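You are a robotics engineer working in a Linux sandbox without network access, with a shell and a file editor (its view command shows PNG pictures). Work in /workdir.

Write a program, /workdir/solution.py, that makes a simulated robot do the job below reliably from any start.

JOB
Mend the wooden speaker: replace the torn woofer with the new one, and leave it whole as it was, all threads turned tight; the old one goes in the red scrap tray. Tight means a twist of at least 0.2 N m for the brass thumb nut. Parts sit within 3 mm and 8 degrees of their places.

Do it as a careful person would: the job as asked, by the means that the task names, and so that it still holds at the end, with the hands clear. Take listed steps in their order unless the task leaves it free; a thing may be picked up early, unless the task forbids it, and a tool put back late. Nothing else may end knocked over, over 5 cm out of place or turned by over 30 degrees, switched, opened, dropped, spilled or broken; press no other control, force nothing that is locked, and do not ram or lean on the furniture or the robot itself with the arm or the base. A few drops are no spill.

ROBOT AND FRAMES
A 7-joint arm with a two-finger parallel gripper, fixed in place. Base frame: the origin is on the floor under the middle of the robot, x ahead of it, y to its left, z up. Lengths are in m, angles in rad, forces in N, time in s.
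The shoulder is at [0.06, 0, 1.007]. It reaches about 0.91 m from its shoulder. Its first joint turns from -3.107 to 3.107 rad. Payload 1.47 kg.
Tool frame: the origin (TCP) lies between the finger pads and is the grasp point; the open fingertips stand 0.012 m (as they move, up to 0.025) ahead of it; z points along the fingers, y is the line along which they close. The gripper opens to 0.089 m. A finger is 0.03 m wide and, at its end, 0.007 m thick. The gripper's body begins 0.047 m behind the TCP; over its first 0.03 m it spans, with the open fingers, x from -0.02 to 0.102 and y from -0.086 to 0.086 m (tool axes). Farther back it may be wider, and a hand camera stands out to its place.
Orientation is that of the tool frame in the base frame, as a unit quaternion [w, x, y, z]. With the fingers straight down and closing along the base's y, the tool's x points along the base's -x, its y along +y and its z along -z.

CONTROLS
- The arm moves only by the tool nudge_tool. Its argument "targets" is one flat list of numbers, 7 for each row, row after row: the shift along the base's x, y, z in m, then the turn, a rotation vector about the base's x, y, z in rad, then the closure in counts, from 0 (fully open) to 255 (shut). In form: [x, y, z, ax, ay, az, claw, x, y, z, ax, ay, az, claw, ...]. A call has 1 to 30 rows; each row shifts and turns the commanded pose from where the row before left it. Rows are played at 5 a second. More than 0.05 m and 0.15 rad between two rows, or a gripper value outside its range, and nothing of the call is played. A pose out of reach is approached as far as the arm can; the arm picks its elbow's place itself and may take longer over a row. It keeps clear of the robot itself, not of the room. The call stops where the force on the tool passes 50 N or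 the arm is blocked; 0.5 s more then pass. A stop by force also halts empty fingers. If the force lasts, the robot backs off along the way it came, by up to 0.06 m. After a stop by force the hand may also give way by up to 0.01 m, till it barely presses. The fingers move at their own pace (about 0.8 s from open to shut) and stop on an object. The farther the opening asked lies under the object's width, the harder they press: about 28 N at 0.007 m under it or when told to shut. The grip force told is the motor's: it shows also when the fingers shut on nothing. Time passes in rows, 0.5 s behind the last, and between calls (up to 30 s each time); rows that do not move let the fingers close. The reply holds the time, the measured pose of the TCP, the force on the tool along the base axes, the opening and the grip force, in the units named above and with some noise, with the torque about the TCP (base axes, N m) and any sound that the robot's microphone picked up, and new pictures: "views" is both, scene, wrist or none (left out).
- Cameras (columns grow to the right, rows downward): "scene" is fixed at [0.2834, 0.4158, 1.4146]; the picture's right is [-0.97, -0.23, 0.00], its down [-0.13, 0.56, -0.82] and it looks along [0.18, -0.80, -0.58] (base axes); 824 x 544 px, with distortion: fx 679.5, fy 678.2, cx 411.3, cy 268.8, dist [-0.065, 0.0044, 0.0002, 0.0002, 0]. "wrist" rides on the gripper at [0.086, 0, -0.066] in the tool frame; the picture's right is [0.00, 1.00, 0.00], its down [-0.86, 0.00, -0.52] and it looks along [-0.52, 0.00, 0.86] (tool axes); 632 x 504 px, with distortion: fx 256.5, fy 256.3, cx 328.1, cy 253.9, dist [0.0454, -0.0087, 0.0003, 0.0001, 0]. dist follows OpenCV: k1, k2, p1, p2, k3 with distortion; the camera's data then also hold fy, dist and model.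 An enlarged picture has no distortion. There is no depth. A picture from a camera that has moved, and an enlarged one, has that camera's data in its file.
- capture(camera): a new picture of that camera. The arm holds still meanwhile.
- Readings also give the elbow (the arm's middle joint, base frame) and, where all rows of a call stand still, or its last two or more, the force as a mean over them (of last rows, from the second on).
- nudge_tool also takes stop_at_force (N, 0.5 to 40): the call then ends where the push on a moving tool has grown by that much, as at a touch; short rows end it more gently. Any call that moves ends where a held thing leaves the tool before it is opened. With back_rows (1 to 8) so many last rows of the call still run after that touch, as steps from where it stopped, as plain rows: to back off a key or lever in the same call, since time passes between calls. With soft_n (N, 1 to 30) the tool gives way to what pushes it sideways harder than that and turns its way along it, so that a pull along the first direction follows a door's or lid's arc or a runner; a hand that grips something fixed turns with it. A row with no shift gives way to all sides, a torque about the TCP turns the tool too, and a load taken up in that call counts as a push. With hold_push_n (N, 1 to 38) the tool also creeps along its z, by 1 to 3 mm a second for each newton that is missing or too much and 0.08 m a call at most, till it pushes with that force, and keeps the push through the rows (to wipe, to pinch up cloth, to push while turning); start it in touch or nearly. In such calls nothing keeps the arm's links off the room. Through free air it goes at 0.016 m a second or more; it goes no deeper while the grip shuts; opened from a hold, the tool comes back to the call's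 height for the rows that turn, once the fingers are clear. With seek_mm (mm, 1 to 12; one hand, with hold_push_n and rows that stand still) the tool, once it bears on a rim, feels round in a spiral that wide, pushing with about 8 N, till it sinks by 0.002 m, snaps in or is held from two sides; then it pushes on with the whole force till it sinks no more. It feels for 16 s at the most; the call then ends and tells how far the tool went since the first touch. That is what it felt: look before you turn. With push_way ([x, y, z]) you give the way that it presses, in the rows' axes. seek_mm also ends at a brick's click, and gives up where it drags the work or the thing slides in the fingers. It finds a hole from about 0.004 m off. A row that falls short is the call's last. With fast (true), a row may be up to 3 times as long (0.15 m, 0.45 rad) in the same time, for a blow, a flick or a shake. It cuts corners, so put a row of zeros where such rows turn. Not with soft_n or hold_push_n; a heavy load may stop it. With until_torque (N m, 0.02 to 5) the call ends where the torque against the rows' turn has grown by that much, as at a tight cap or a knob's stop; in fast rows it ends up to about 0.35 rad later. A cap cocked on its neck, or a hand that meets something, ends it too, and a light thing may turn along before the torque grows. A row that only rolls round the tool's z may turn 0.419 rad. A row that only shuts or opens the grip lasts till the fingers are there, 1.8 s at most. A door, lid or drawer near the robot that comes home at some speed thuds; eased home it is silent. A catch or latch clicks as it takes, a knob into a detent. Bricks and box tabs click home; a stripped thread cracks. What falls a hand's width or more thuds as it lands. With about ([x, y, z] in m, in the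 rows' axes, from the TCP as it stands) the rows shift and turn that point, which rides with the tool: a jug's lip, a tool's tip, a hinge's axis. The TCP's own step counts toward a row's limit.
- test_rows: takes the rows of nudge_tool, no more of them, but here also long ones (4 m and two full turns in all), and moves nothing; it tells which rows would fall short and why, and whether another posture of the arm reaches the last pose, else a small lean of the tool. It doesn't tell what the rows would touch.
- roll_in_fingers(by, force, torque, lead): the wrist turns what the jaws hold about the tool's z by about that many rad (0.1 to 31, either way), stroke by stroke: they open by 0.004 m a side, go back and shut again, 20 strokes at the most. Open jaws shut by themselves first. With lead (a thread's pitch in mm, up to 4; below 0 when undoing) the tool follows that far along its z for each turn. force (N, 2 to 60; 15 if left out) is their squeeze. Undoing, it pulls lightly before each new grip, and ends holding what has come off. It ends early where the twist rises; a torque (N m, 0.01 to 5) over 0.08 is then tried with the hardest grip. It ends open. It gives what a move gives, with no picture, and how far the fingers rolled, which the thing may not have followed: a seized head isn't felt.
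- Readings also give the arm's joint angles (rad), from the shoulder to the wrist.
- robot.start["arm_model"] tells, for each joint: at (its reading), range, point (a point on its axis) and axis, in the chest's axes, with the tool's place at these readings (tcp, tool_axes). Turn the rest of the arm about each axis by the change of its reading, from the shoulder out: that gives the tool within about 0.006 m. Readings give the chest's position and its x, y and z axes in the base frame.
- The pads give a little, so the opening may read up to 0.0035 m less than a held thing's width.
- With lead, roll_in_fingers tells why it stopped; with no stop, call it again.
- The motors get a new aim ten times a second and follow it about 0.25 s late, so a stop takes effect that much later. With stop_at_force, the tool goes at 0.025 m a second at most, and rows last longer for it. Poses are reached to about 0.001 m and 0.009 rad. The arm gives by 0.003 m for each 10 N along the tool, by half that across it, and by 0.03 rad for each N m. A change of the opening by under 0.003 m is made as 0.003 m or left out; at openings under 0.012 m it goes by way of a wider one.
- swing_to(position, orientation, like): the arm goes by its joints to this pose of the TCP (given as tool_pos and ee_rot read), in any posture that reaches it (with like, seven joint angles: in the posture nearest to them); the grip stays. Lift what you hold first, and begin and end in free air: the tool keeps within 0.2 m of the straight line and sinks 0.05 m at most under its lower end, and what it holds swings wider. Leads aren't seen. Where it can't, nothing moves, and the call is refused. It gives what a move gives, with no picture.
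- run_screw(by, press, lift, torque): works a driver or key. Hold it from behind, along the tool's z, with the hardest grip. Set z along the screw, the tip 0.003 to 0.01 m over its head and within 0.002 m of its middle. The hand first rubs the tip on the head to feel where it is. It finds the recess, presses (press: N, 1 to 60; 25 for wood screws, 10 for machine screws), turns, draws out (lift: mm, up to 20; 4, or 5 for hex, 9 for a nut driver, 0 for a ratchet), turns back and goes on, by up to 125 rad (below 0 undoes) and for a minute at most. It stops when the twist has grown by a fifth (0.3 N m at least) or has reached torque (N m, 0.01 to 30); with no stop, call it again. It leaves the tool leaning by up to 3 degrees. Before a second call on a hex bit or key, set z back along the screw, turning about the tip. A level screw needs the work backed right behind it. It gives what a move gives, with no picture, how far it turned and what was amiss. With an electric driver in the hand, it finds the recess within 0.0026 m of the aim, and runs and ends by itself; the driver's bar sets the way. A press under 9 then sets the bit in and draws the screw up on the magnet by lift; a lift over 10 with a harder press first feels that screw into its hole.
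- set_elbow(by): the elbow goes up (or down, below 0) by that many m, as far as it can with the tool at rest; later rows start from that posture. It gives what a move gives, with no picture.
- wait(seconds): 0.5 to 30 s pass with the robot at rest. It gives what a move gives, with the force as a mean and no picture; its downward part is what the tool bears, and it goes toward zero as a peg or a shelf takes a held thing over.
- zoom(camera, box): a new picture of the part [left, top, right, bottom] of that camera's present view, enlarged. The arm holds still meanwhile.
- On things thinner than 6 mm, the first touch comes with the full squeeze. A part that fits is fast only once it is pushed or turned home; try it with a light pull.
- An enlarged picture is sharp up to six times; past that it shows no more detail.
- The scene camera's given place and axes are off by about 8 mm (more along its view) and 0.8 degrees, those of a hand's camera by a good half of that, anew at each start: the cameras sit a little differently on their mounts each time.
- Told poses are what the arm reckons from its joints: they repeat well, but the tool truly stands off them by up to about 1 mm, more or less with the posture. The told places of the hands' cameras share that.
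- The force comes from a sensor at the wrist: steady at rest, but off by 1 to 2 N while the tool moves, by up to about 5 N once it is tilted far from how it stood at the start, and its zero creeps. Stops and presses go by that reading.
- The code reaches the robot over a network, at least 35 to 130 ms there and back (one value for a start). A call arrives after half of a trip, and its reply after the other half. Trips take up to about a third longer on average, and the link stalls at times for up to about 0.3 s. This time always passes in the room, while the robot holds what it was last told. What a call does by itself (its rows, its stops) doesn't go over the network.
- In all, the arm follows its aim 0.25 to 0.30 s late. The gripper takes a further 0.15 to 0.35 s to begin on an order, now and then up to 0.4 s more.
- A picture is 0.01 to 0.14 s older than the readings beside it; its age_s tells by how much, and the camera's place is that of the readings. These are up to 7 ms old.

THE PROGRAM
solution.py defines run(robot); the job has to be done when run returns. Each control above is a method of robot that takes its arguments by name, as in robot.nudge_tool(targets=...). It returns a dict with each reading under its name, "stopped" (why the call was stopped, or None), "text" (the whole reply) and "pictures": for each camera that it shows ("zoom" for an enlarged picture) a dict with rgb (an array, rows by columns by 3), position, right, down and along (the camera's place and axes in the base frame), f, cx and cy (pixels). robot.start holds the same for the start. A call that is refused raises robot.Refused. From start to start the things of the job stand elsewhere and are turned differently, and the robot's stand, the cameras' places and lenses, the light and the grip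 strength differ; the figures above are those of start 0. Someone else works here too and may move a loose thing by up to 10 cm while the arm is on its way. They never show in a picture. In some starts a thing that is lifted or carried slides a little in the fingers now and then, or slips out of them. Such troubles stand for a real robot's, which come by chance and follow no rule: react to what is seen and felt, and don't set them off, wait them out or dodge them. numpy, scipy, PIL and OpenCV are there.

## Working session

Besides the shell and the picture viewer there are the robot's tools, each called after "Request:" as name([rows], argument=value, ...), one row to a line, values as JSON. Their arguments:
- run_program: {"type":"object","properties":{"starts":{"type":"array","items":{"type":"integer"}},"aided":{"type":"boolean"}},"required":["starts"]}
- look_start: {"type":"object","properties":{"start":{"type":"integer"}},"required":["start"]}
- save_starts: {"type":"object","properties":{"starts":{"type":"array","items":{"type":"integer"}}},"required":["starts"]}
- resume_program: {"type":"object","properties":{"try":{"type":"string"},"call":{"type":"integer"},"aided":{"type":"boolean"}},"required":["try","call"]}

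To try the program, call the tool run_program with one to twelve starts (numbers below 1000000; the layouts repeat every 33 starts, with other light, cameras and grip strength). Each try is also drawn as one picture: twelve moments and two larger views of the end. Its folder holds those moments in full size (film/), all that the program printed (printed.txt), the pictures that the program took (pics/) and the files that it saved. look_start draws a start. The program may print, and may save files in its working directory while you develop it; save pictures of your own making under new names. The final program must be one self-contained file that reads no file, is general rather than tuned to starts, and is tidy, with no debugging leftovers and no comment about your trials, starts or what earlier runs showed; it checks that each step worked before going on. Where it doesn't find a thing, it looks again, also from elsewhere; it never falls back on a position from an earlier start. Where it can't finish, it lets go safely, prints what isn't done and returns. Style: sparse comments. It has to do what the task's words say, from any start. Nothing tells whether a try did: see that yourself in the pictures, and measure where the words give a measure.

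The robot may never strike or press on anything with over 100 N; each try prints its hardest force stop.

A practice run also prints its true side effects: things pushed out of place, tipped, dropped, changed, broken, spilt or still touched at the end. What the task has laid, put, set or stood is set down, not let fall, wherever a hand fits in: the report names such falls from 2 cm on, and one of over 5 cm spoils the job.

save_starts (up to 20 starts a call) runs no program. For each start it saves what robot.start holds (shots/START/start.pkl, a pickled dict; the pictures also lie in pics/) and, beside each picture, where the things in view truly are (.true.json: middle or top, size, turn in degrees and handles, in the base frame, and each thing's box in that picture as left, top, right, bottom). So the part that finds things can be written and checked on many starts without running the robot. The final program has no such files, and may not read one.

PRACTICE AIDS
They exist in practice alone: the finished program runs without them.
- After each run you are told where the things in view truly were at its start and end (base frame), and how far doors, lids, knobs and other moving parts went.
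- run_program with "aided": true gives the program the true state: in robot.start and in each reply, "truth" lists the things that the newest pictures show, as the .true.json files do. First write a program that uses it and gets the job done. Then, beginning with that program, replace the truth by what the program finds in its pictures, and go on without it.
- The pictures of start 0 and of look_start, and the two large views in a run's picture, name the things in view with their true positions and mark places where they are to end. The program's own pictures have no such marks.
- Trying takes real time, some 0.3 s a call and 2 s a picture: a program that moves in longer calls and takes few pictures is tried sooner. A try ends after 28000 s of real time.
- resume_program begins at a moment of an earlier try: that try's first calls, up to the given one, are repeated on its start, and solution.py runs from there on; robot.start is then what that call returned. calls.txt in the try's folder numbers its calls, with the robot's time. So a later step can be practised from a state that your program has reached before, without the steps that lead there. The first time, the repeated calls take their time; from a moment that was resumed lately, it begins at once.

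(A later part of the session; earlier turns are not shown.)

```bash
cd /workdir && wc -l src/*.py && cat build.sh && cat src/a_core.py src/b_parts.py
```

```text
  127 src/a_core.py
  137 src/b_parts.py
  166 src/c_view.py
  173 src/d_arm.py
  228 src/e_eye.py
  200 src/f_bench.py
  772 src/g_job.py
  103 src/z_dev.py
 1906 total
#!/bin/bash
# build.sh final | dev [STOP] [run_folder step]
cd /workdir
if [ "$1" = final ]; then cat src/[a-y]_*.py | grep -v '#dbg$' > solution.py
else cat src/[a-z]_*.py > solution.py
  [ -n "$2" ] && sed -i "s/^STOP = None/STOP = $2/" solution.py
  [ -n "$3" ] && sed -i "s/^RESUME = None/RESUME = ('$3', $4)/" solution.py
fi
python -m py_compile solution.py && wc -l solution.py
"""Replace the torn woofer of the wooden speaker and put the speaker together again."""
from dataclasses import dataclass, field, replace
from itertools import product

import cv2
import numpy as np
from scipy import ndimage
from scipy.optimize import least_squares
from scipy.spatial.transform import Rotation

TABLE = 0.74
SHOULDER = np.array([0.06, 0.0, 1.007])
MM = 0.001
SIDES = (1, -1)


class Unfinished(Exception):
    """The job cannot go on."""


class Retry(Exception):
    """A step went wrong in a way that a fresh look and a fresh grip may mend."""


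# ---------------------------------------------------------------- frames

def wrap(angle):
    return (angle + np.pi) % (2 * np.pi) - np.pi


def frame(shift=(0, 0, 0), turn=(0, 0, 0)):
    T = np.eye(4)
    T[:3, :3] = Rotation.from_rotvec(turn).as_matrix()
    T[:3, 3] = shift
    return T


def frames(x):
    T = np.tile(np.eye(4), (len(x), 1, 1))
    T[:, :3, :3], T[:, :3, 3] = Rotation.from_rotvec(x[:, 3:]).as_matrix(), x[:, :3]
    return T


def level(x, y, z, yaw=0.0):
    return frame((x, y, z), (0, 0, yaw))


def raised(T, dz):
    return frame((0, 0, dz)) @ T


def moved_to(T, position):
    return frame(np.asarray(position) - T[:3, 3]) @ T


def inv(T):
    return np.linalg.inv(T)


def apply(T, points):
    return np.asarray(points, float) @ T[:3, :3].T + T[:3, 3]


def turn_of(T):
    return Rotation.from_matrix(T[:3, :3]).as_rotvec()


def yaw_of(T):
    return np.arctan2(T[1, 0], T[0, 0])


def tilt_of(T):
    return np.arccos(np.minimum(1.0, abs(T[..., 2, 2])))


def gap(A, B):
    return np.linalg.norm(A[:2, 3] - B[:2, 3])


def bearing(p):
    return np.arctan2(p[..., 1] - SHOULDER[1], p[..., 0] - SHOULDER[0])


def radius(p):
    return np.hypot(p[..., 0] - SHOULDER[0], p[..., 1] - SHOULDER[1])


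def polar(r, angle, z):
    return np.array([SHOULDER[0] + r * np.cos(angle), SHOULDER[1] + r * np.sin(angle), z])


def hand(position, yaw, lean=0.0):
    """Tool pose with the fingers down, x along yaw, and the tips swung towards x by lean."""
    return level(*position, yaw) @ frame(turn=(np.pi, 0, 0)) @ frame(turn=(0, lean, 0))


# ---------------------------------------------------------------- shapes
# A shape is an array of edge points: place (3), direction (3), the signed radius for the outline
# of a round rod, the face (1 top, -1 foot) that the edge needs to show, or else the wall beside it.

def circle(x, y, z, r, n, face=0, wall=False):
    a = (np.arange(n) + 0.5) / n * 2 * np.pi
    return np.stack([x + r * np.cos(a), y + r * np.sin(a), z + 0 * a,
                     -np.sin(a), np.cos(a), 0 * a, 0 * a, face + 0 * a, wall + 0 * a], 1)


def line(p, q, n, r=0.0):
    p, q = np.array(p, float), np.array(q, float)
    places = p + (np.arange(n)[:, None] + 0.5) / n * (q - p)
    return np.hstack([places, np.tile([*(q - p) / np.linalg.norm(q - p), r, 0, 0], (n, 1))])


def rod(p, q, n, r):
    return np.vstack([line(p, q, n, r), line(p, q, n, -r)])


def oblong(a, b, z, corner, n):
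    return join(*[line((corner - a, s * b, z), (a - corner, s * b, z), n) for s in SIDES],
                *[line((s * a, corner - b, z), (s * a, b - corner, z), int(n * b / a)) for s in SIDES])


def join(*shapes):
    return np.vstack(shapes)


def placed(T, shape):
    return np.hstack([apply(T, shape[:, :3]), shape[:, 3:6] @ T[:3, :3].T, shape[:, 6:]])


# ---------------------------------------------------------------- the speaker's parts
# Each part's frame lies at the middle of its foot; the cabinet's x points to the tweeter.

BORE = -0.036
STUD = 0.069
POST = (0.042, 0.018)
TWEETER = (0.086, 0, 0.084)
PEGS = ((0.107, 0.072, 0.092, 0.005), (-0.107, 0.072, 0.092, 0.005),       # sockets, studs and posts:
        (BORE, STUD, 0.113, 0.002), (*POST, 0.098, 0.002))                  # x, y, top and radius
PITCH = 1 * MM
TRAY_FLOOR = 4 * MM


@dataclass(eq=False)
class Part:
    name: str
    shape: np.ndarray
    rings: tuple                # centre and radii of the circles that it is first found by
    repeat: float               # the turn after which it looks the same, 0 if it is round
    size: tuple                 # half length, half width and height
    grip: tuple = (0, 0, 0)     # where the TCP goes
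    yaws: tuple = (0, np.pi)    # the ways the hand may face on it, best first
    width: float = 0.0
    opening: float = 0.0
    seat: np.ndarray = None     # its place in the cabinet
    mesh: float = 0.0           # how far over its seat it meets its posts, studs or sockets
    push: float = 0.0           # the force that takes it home
    snaps: bool = False
    colour: str = ""
    solid: np.ndarray = None    # the shape of a round part from any side
    wall: tuple = ()            # the heights between which a round part is widest
    off: np.ndarray = field(default_factory=frame)      # how it rests on the cabinet, from its seat
    pose: np.ndarray = None     # where it was last seen
    spot: np.ndarray = None     # where it is laid aside

    def middle(self):
        return np.array((0, 0, np.mean(self.wall)) if self.wall else self.rings[0], float)

    def has_knob(self):
        return abs(self.grip[0]) < self.width

    def alike(self, T):
        """The poses in which it looks as it does at T."""
        return [T @ level(0, 0, 0, yaw) for yaw in np.arange(0, 6.28, self.repeat or np.pi / 12)]

    def grips(self):
        """Tool poses in the part's frame; the hand leans only as far as it has to."""
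        for size in np.arange(0, 1.1 if self.name.endswith("woofer") else 0.45, 0.05):
            for lean in {size, -size}:
                corner = 0.025 * (np.cos(lean) - 1) + 0.014 * abs(np.sin(lean))
                for yaw in self.yaws:
                    yield level(*self.grip, yaw) @ hand((-0.014 * np.sin(lean), 0, corner), 0, lean)

    def odd_grips(self):
        """Tool poses in the part's frame for when it lies anyhow, and the width that each one grips."""
        if not self.wall:
            return [(T @ grip, self.width) for T in self.alike(np.eye(4)) for grip in self.grips()]
        grips, half = [], np.ptp(self.wall) / 2
        for (depth, aside), lean in product(((0.008, 0.005), (0.005, 0.005), (0.0035, 0.005), (0.005, 0.015),
                                             (0.005, -0.015)), np.arange(-np.pi, np.pi, 0.1)):
            if abs(aside) * abs(np.cos(lean)) > 0.011:
                continue
            back = frame((aside, 0, depth - 0.025 - half * abs(np.cos(lean))))
            grips += [(T @ hand(self.middle(), 0, lean) @ back, self.width) for T in self.alike(np.eye(4))]
            grips += [(level(0, 0, self.size[2] / 2, lean) @ frame((0, 0.026 * side - depth * side, 0),
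                                                                   (side * np.pi / 2, 0, 0)), self.size[2])
                      for side in SIDES]
        return grips


def apart(part, A, B):
    """How far the part's points lie from each other in two poses, at the most."""
    return np.linalg.norm(apply(A, part.shape[:, :3]) - apply(B, part.shape[:, :3]), axis=1).max()


def cabinet_part():
    shape = join(circle(*TWEETER, 0.026, 48), circle(*TWEETER, 0.0123, 20), oblong(0.12, 0.085, 0.081, 0.02, 16))
    return Part("cabinet", shape, (TWEETER, (0.026, 0.0123)), 2 * np.pi, (0.12, 0.085, 0.113))


def tray_part():
    shape = join(oblong(0.0875, 0.07, 0.03, 0.018, 14), oblong(0.0845, 0.067, 0.03, 0.018, 14))
    return Part("scrap tray", shape, ((0, 0, 0.02), ()), np.pi, (0.088, 0.07, 0.074))


def guard_part():
    wires = [rod((-0.1, y, 0.0415), (0.1, y, 0.0415), 14, 0.0012) for y in np.linspace(-0.05, 0.05, 6)]
    bars = [join(rod((-0.1, s * 0.072, 0.0412), (0.1, s * 0.072, 0.0412), 18, 0.0023),
                 rod((s * 0.107, -0.064, 0.0412), (s * 0.107, 0.064, 0.0412), 18, 0.0023),
                 rod((0, s * 0.02, 0.0407), (0, s * 0.066, 0.0407), 6, 0.0019)) for s in SIDES]
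    legs = [rod((a * 0.107, b * 0.072, 0.016), (a * 0.107, b * 0.072, 0.032), 3, 0.0025)
            for a in SIDES for b in SIDES]
    return Part("wire guard", join(*wires, *bars, *legs, circle(0, 0, 0.057, 0.011, 36)),
                ((0, 0, 0.057), (0.011,)), np.pi, (0.112, 0.077, 0.057), grip=(0, 0, 0.069),
                width=0.0296, opening=0.046, seat=level(0, 0, 0.083), mesh=0.009, push=30, snaps=True)


def cap_part(colour, side):
    shape = join(circle(0, 0, 0.0194, 0.007, 30), circle(0, 0, 0, 0.008, 30, -1, True),
                 rod((0, 0, 0.001), (0, 0, 0.012), 4, 0.0079))
    solid = join(circle(0, 0, 0.0194, 0.007, 24, 1, True), circle(0, 0, 0, 0.008, 24, -1, True),
                 circle(0, 0, 0, 0.0032, 14, -1), rod((0, 0, 0), (0, 0, 0.017), 9, 0.0079))
    return Part(colour + " cap", shape, ((0, 0, 0.0194), (0.0072,)), 0, (0.008, 0.008, 0.02),
                grip=(0.004, 0, 0.032), width=0.016, opening=0.022, seat=level(POST[0], side * POST[1], 0.086),
                mesh=0.012, push=22, snaps=True, colour=colour, solid=solid, wall=(0.001, 0.017))


def nut_part(side):
    shape = join(circle(0, 0, 0.014, 0.0123, 40), circle(0, 0, 0.014, 0.0033, 16))
    solid = join(circle(0, 0, 0.014, 0.0123, 32, 1, True), circle(0, 0, 0.014, 0.0033, 14, 1),
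                 circle(0, 0, 0.006, 0.0127, 24, -1, True), circle(0, 0, 0, 0.008, 26, -1),
                 circle(0, 0, 0, 0.0033, 14, -1), rod((0, 0, 0.006), (0, 0, 0.013), 4, 0.013))
    return Part("thumb nut", shape, ((0, 0, 0.014), (0.0123, 0.0033)), 0, (0.013, 0.013, 0.014),
                grip=(0, 0, 0.0285), width=0.0255, opening=0.038, seat=level(BORE, side * STUD, 0.098),
                mesh=0.015, colour="brass", solid=solid, wall=(0.006, 0.0135))


def ring_part():
    outer = circle(0, 0, 0.012, 0.0636, 90)
    ears = [join(circle(0, s * STUD, 0.012, 0.0036, 12), line((-0.01, s * 0.08, 0.012), (0.01, s * 0.08, 0.012), 8),
                 *[line((x, s * 0.065, 0.012), (x, s * 0.078, 0.012), 7) for x in (-0.012, 0.012)]) for s in SIDES]
    return Part("clamp ring", join(outer[abs(outer[:, 0]) > 0.014], circle(0, 0, 0.012, 0.0497, 70), *ears),
                ((0, 0, 0.012), (0.0636, 0.0497)), np.pi, (0.064, 0.08, 0.012), grip=(-0.0555, 0, 0.0275),
                yaws=(np.pi / 2, -np.pi / 2), width=0.016, opening=0.028, seat=level(BORE, 0, 0.086),
                mesh=0.027, push=5)


def woofer_part(name):
    tab = [join(circle(0.078, s * POST[1], 0.054, 0.0072, 16), circle(0.078, s * POST[1], 0.054, 0.0036, 10),
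                line((0.056, s * 0.027, 0.054), (0.087, s * 0.027, 0.054), 10)) for s in SIDES]
    shape = join(circle(0, 0, 0.0523, 0.04, 70), circle(0, 0, 0.054, 0.056, 70), *tab,
                 line((0.089, -0.025, 0.054), (0.089, 0.025, 0.054), 14))
    return Part(name, shape, ((0, 0, 0.053), (0.04, 0.056)), 2 * np.pi, (0.089, 0.056, 0.069), grip=(0, 0, 0.071),
                yaws=tuple(sorted(np.arange(-12, 12) * np.pi / 12, key=abs)), width=0.022, opening=0.04,
                seat=level(BORE, 0, 0.032), mesh=0.05, push=6)
```

```bash
cd /workdir && cat src/c_view.py src/d_arm.py
```

```text
# ---------------------------------------------------------------- pictures

def gripper_blocks(opening):
    """Corners of convex blocks, in the tool frame, that cover the fingers and the gripper's body."""
    y, tip = opening / 2, finger_length(opening) + 0.001
    levels = [[(tip, 0.016, y, y + 0.009), (tip - 0.042, 0.016, y, y + 0.014)],
              [(tip - 0.036, 0.016, y, y + 0.02), (tip - 0.058, 0.02, y - 0.006, y + 0.032),
               (-0.05, 0.022, 0.0, y + 0.04)]]
    fingers = [[(s * x, side * b, z) for z, x, *across in block for b in across for s in SIDES]
               for block in levels for side in SIDES]
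    body = [(x, s * 0.06, z) for x in (-0.04, 0.026) for s in SIDES for z in (-0.046, -0.07)]
    return [*fingers, body]


def finger_length(opening):
    return np.interp(opening, (0.03, 0.045, 0.07, 0.089), (0.025, 0.0235, 0.019, 0.012))


class View:
    """A picture of the hand's camera with the tool pose it was taken from."""

    def __init__(self, picture, tool, opening, mount):
        self.tool = tool
        self.rgb = np.ascontiguousarray(picture["rgb"], np.uint8)
        self.focal = np.array([picture["f"], picture.get("fy", picture["f"])], float)
        self.centre = np.array([picture["cx"], picture["cy"]], float)
        self.dist = np.array(picture.get("dist", np.zeros(5)), float)
        self.size = np.array(self.rgb.shape[1::-1])
        self.tone = cv2.GaussianBlur((self.rgb / np.float32(255)) ** np.float32(0.7), (0, 0), 0.9)
        slope = np.linalg.norm(self.tone[1:, ::3] - self.tone[:-1, ::3], axis=2)
        self.grain = max(float(np.percentile(slope, 40)), 0.002)
        self.fields = {}
        self.opening = opening
        self.mask(mount)

    def mask(self, mount):
        self.clear = np.zeros(self.rgb.shape[:2], np.uint8)
        self.clear[3:-3, 3:-3] = 1
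        for block in gripper_blocks(self.opening):
            corners = apply(inv(mount), block)
            u = corners[:, :2] / np.maximum(corners[:, 2:], 0.004) * self.focal + self.centre
            cv2.fillConvexPoly(self.clear, cv2.convexHull(u.astype(np.int32)), 0)

    def pixels(self, points):
        depth = np.maximum(points[..., 2], 1e-4)
        x, y = points[..., 0] / depth, points[..., 1] / depth
        k1, k2, p1, p2, _ = self.dist
        rr = x * x + y * y
        gain = 1 + rr * (k1 + rr * k2)
        u = np.stack([x * gain + 2 * p1 * x * y + p2 * (rr + 2 * x * x),
                      y * gain + 2 * p2 * x * y + p1 * (rr + 2 * y * y)], -1)
        return np.where((rr < 3)[..., None], u * self.focal + self.centre, -1000.0)

    def outline(self, shape, T):
        """Pixels, normals and pixels per metre of a shape; T (or a stack) leads into the camera."""
        turn = np.swapaxes(T[..., :3, :3], -1, -2)
        points = shape[:, :3] @ turn + T[..., None, :3, 3]
        ways = shape[:, 3:6] @ turn
        if shape[:, 6].any():
            side = np.cross(ways, points)
            points = points + side * shape[:, 6:7] / (np.linalg.norm(side, axis=-1, keepdims=True) + 1e-9)
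        u = self.pixels(points)
        along = self.pixels(points + 1e-4 * ways) - u
        along /= np.linalg.norm(along, axis=-1, keepdims=True) + 1e-12
        return u, along[..., ::-1] * (-1, 1), self.focal[0] / np.maximum(points[..., 2], 0.02)

    def shown(self, shape, T, u):
        """Which points of a shape are in the picture, clear of the gripper and not turned away."""
        outward = np.cross(shape[:, 3:6], (0, 0, 1)) * shape[:, 8:]
        eye = -np.einsum("...ji,...j->...i", T[..., :3, :3], T[..., :3, 3])
        wall = eye @ outward.T > (shape[:, :3] * outward).sum(1)
        face = (eye[..., 2:] - shape[:, 2]) * shape[:, 7] >= 0
        return (face | wall) & (self.sample(self.clear, u) > 0)

    def sample(self, image, u):
        flat = u.reshape(-1, u.shape[-2], 2).astype(np.float32)
        values = cv2.remap(image, flat[..., 0], flat[..., 1], cv2.INTER_LINEAR)
        return values.reshape(u.shape[:-1] + image.shape[2:])

    def edges(self, shape, T, span):
        """The edge next to each point of the shape, sought within span metres along its normal."""
        u, normal, scale = self.outline(shape, T)
        width = np.clip(span * scale, 1.5, 40)[:, None]
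        steps = np.arange(-np.ceil(width.max()) - 1, np.ceil(width.max()) + 1.1, 0.5)
        track = u[:, None] + steps[:, None] * normal[:, None]
        along = (normal[:, ::-1] * (1, -1))[:, None]
        profile = sum(self.sample(self.tone, track + k * along) for k in (-2, -1, 0, 1, 2)) / 5
        slope = np.linalg.norm(profile[:, 2:] - profile[:, :-2], axis=2)
        before, here, after, steps = slope[:, :-2], slope[:, 1:-1], slope[:, 2:], steps[2:-2]
        peak = (here >= before) & (here > after) & (here > 1.5 * self.grain) & (abs(steps) <= width)
        peak &= (self.sample(self.clear, track[:, 2:-2]) > 0) & self.shown(shape, T, u)[:, None]
        best = np.argmax(peak * np.sqrt(here) * np.exp(-(steps / width) ** 2), 1)
        pick = np.arange(len(best)), best
        bend = np.minimum(before[pick] - 2 * here[pick] + after[pick], -1e-9)
        offset = steps[best] + np.clip(0.25 * (before[pick] - after[pick]) / bend, -0.5, 0.5)
        return u + offset[:, None] * normal, normal, scale, peak[pick]

    def match(self, shape, T, blur=0):
        """How well the picture's edges run along the part of the shape that shows, up to 1."""
        if blur not in self.fields:
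            edges = edge_field(self.tone, self.grain)
            self.fields[blur] = cv2.GaussianBlur(edges, (0, 0), blur) if blur else edges
        u, normal, _ = self.outline(shape, T)
        edges, shown = self.sample(self.fields[blur], u), self.shown(shape, T, u)
        nx, ny = normal[..., 0], normal[..., 1]
        agreement = edges[..., 0] * (nx * nx - ny * ny) + edges[..., 1] * 2 * nx * ny
        return share_of(agreement, shown)

    def nearness(self, shape, poses, reach):
        """As match, for many poses, but any edge within reach pixels that runs the right way counts."""
        angles = np.arange(8) * np.pi / 4
        agreement = edge_field(self.tone, self.grain) @ np.float32([np.cos(angles), np.sin(angles)])
        disc = cv2.getStructuringElement(cv2.MORPH_ELLIPSE, (2 * round(reach) + 1,) * 2)
        near = np.dstack([cv2.blur(cv2.dilate(np.maximum(agreement[..., k], 0) ** 2, disc), (round(reach) + 1,) * 2)
                          for k in range(8)])
        scores = []
        for T in np.array_split(poses, 1 + len(poses) // 1000):
            u, normal, _ = self.outline(shape, T)
            x, y = np.moveaxis(np.clip(u + 0.5, 0, self.size - 1).astype(int), -1, 0)
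            way = np.round(np.arctan2(normal[..., 1], normal[..., 0]) * 8 / np.pi).astype(int) % 8
            scores.append(share_of(near[y, x, way], self.shown(shape, T, u)))
        return np.concatenate(scores)


def share_of(agreement, shown):
    return (agreement * shown).sum(-1) / (0.75 * shown.sum(-1) + 0.25 * shown.shape[-1])


def edge_field(tone, grain):
    """Edge directions as doubled angles, of length near 1 on the crest of a clear edge."""
    gx = cv2.Sobel(tone, cv2.CV_32F, 1, 0, scale=0.125)
    gy = cv2.Sobel(tone, cv2.CV_32F, 0, 1, scale=0.125)
    xx, yy, xy = (gx * gx).sum(2), (gy * gy).sum(2), (gx * gy).sum(2)
    power = xx + yy
    norm = 0.5 * power + 0.5 * cv2.dilate(power, np.ones((5, 5), np.uint8)) + (2 * grain) ** 2
    return np.dstack([(xx - yy) / norm, 2 * xy / norm]).astype(np.float32)


def fit(sights, start, sigma, spans):
    """Robust least squares on edge distances. sights: (view, shape, params -> pose in camera)."""
    start, sigma = np.array(start, float), np.array(sigma, float)
    x = start.copy()
    for span in spans:
        found = [view.edges(shape, pose(x), span) for view, shape, pose in sights]

        def misses(x):
            return np.concatenate([
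                (((view.outline(shape, pose(x))[0] - u) * normal).sum(1) / scale)[ok]
                for (view, shape, pose), (u, normal, scale, ok) in zip(sights, found)])

        pixel = np.concatenate([1 / scale[ok] for _, _, scale, ok in found])
        if len(pixel) < 8:
            break
        slack = np.maximum(span / 4, 0.6 * pixel)
        miss = misses(x)
        J = np.stack([(misses(x + 1e-5 * e) - miss) / 1e-5 for e in np.eye(len(x))], 1)
        step = np.zeros(len(x))
        for _ in range(8):
            left = (miss + J @ step) / slack
            weight = 1 / (2 * slack * (1 + left ** 2)) ** 2
            step = -np.linalg.solve((J.T * weight) @ J + np.diag(sigma ** -2),
                                    (J.T * weight) @ miss + (x - start) / sigma ** 2)
        x = x + step
    return x



# ---------------------------------------------------------------- the arm

FULL_OPENING = 0.089
REACH = 0.642
ROLL_LIMIT = 2.7
SWEEP_LIMIT = 1.93          # beyond this bearing the folded arm meets the robot's own body


def wrist_of(T):
    return T[..., :3, 3] - 0.247 * T[..., :3, 2]


def stretch(T):
    """How far the arm has to stretch from the shoulder for this tool pose."""
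    wrist = wrist_of(T) - SHOULDER
    along = (wrist * T[..., :3, 2]).sum(-1)
    return np.hypot(along, np.sqrt(np.maximum((wrist ** 2).sum(-1) - along ** 2, 0)) - 0.076)


def within_reach(T):
    while stretch(T) > REACH + 0.003 and radius(T[:3, 3]) > 0.3:
        T = moved_to(T, polar(radius(T[:3, 3]) - 0.002, bearing(T[:3, 3]), T[2, 3]))
    return T


def heading(T):
    return np.arctan2(T[..., 0, 1], -T[..., 1, 1])


def roll_of(T):
    """About the angle of the arm's last joint."""
    return wrap(bearing(T[..., :3, 3]) - heading(T))


def workable(T, lift):
    """Whether the hand can stand at T and go straight up from there."""
    lean, roll, wrist = np.hypot(T[..., 0, 2], T[..., 1, 2]), abs(roll_of(T)), wrist_of(T)
    # Unless the hand leans sideways, the wrist's joint hangs under it.
    joint = wrist[..., 2] - 0.076 * lean * (abs(roll - 1.6) > 0.45)
    return ((np.maximum(stretch(T), stretch(raised(T, lift))) < REACH) & (roll < ROLL_LIMIT)
            & (radius(T[..., :3, 3]) > 0.3 + 0.25 * lean) & (joint > TABLE + 0.105)
            & (abs(bearing(wrist)) < SWEEP_LIMIT + np.interp(radius(wrist), (0.33, 0.55), (0, 0.35))))


def erect(T):
    """A steeply leaning hand stands up before it travels."""
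    return within_reach(hand(T[:3, 3], heading(T))) if tilt_of(T) > 0.85 and radius(T[:3, 3]) < 0.75 else T


def between(A, B, share):
    return moved_to(frame(turn=share * turn_of(B @ inv(A))) @ A, A[:3, 3] + share * (B[:3, 3] - A[:3, 3]))


def straight(A, B, step):
    length, turn = np.linalg.norm(B[:3, 3] - A[:3, 3]), np.linalg.norm(turn_of(B @ inv(A)))
    n = int(max(1, np.ceil(length / step), np.ceil(turn / 0.13)))
    return [between(A, B, k / n) for k in range(1, n + 1)]


def arc(A, B, last_joint, step):
    """Poses from A to B round the shoulder, with the last joint kept in its range."""
    a, b = (np.array([radius(T[:3, 3]), bearing(T[:3, 3]), T[2, 3], roll_of(T),
                      *turn_of(inv(hand(T[:3, 3], heading(T))) @ T)]) for T in (A, B))
    a[3] = last_joint + wrap(a[3] - last_joint)
    d = b - a
    length = np.linalg.norm([d[0], d[1] * max(a[0], b[0]), d[2]])
    turn = abs(d[1] - d[3]) + np.linalg.norm(d[4:])
    n = int(max(1, np.ceil(length / step), np.ceil(turn / 0.125)))
    steps = [a + d * k / n for k in range(1, n + 1)]
    return [within_reach(hand(polar(*s[:3]), s[1] - s[3]) @ frame(turn=s[4:])) for s in steps]


class Arm:
    def __init__(self, robot):
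        self.robot = robot
        self.claw = 0.0
        self.heard = ""
        self.read(robot.start)

    def read(self, reply):
        w, x, y, z = reply["ee_rot"]
        self.tool = frame(reply["tool_pos"], Rotation.from_quat([x, y, z, w]).as_rotvec())
        self.force, self.torque, self.text = np.array(reply["ft_force"]), np.array(reply["torque"]), reply["text"]  #dbg
        self.opening = reply["gripper_width"]
        self.joints = np.array(reply["joint angles"])
        self.stopped = reply["stopped"] or ""
        self.heard += "".join(line for line in reply["text"].splitlines() if "heard" in line)
        return not self.stopped

    @property
    def height(self):
        return self.tool[2, 3]

    def play(self, rows, **options):
        """Plays rows of shift and turn; False if the arm was stopped."""
        # The robot rounds each row to four places, so what is left over goes into the next.
        rows = np.diff(np.round(np.cumsum([np.zeros(6), *rows], 0), 4), axis=0)
        for first in range(0, len(rows), 30):
            targets = [float(v) for row in rows[first:first + 30] for v in (*row, self.claw)]
            if not self.read(self.robot.nudge_tool(targets=targets, **options)):
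                return False
        return True

    def follow(self, poses, step=0.045, **options):
        rows, last = [], self.tool
        for pose in poses:
            for T in straight(last, pose, step):
                rows.append([*(T[:3, 3] - last[:3, 3]), *turn_of(T @ inv(last))])
                last = T
        return self.play(rows, **options)

    def move(self, T, step=0.04, **options):
        return self.follow([T], step, **options)

    def rise(self, dz, step=0.02, **options):
        return self.move(within_reach(raised(self.tool, dz)), step, **options)

    def is_at(self, T, distance, angle):
        return (np.linalg.norm((T[:3, 3] - self.tool[:3, 3]) * (1, 1, 0.5)) < distance
                and np.linalg.norm(turn_of(T @ inv(self.tool))) < angle)

    def settle(self, T, distance=0.45 * MM):
        for share in (1.0, 0.7, 0.6, 0.5):
            if self.is_at(T, distance, 0.007):
                break
            self.move(between(self.tool, T, share), 0.015, stop_at_force=8)
        log('   settled', share, diff(T, self.tool))  #dbg

    def route(self, T, cruise, step, headroom):
        """Poses up to the cruising height and across to T; lower wherever headroom allows."""
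        up, over = (within_reach(raised(P, max(0, cruise - P[2, 3]))) for P in (self.tool, T))
        way = np.array([up, erect(up), *arc(erect(up), erect(over), self.joints[6], step), over])
        if headroom:
            heights = np.r_[self.height, way[:, 2, 3] - np.maximum(headroom(way), 0), T[2, 3]]
            rising, falling = np.maximum.accumulate(heights), np.maximum.accumulate(heights[::-1])[::-1]
            way[:, 2, 3] = np.minimum(rising, falling)[1:-1]
        return way

    def travel(self, T, cruise, step, headroom=None):
        """Up, across, and gently down to T."""
        way = self.route(T, cruise, step, headroom)
        over = way[-1]
        if not self.follow(way):
            return False
        if abs(self.joints[4]) > 0.3:
            self.read(self.robot.set_elbow(by=0.2))
        if not self.is_at(over, 0.02, 0.1):
            log('   off course', diff(over, self.tool), self.joints)  #dbg
            if not (self.rise(0.05) and self.swing(within_reach(raised(over, 0.05))) and self.move(over)):
                return False
        return over[2, 3] < T[2, 3] + MM or self.move(within_reach(T), 0.02, stop_at_force=7)

    def swing(self, T):
        x, y, z, w = Rotation.from_matrix(T[:3, :3]).as_quat()
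        like = [bearing(T[:3, 3]), 0.0, 0.0, 1.6, 0.0, 1.2, roll_of(T)]
        try:
            return self.read(self.robot.swing_to(position=T[:3, 3].tolist(), orientation=[w, x, y, z],
                                                 like=[float(q) for q in like]))
        except self.robot.Refused:
            return False

    def set_claw(self, opening):
        """The opening for the moves to come."""
        self.claw = float(np.clip(255 * (1 - opening / FULL_OPENING), 0, 255))

    def grip(self, opening):
        self.set_claw(opening)
        return self.play([np.zeros(6)])

    def rest(self, seconds=0.5):
        return self.read(self.robot.wait(seconds=seconds))
```

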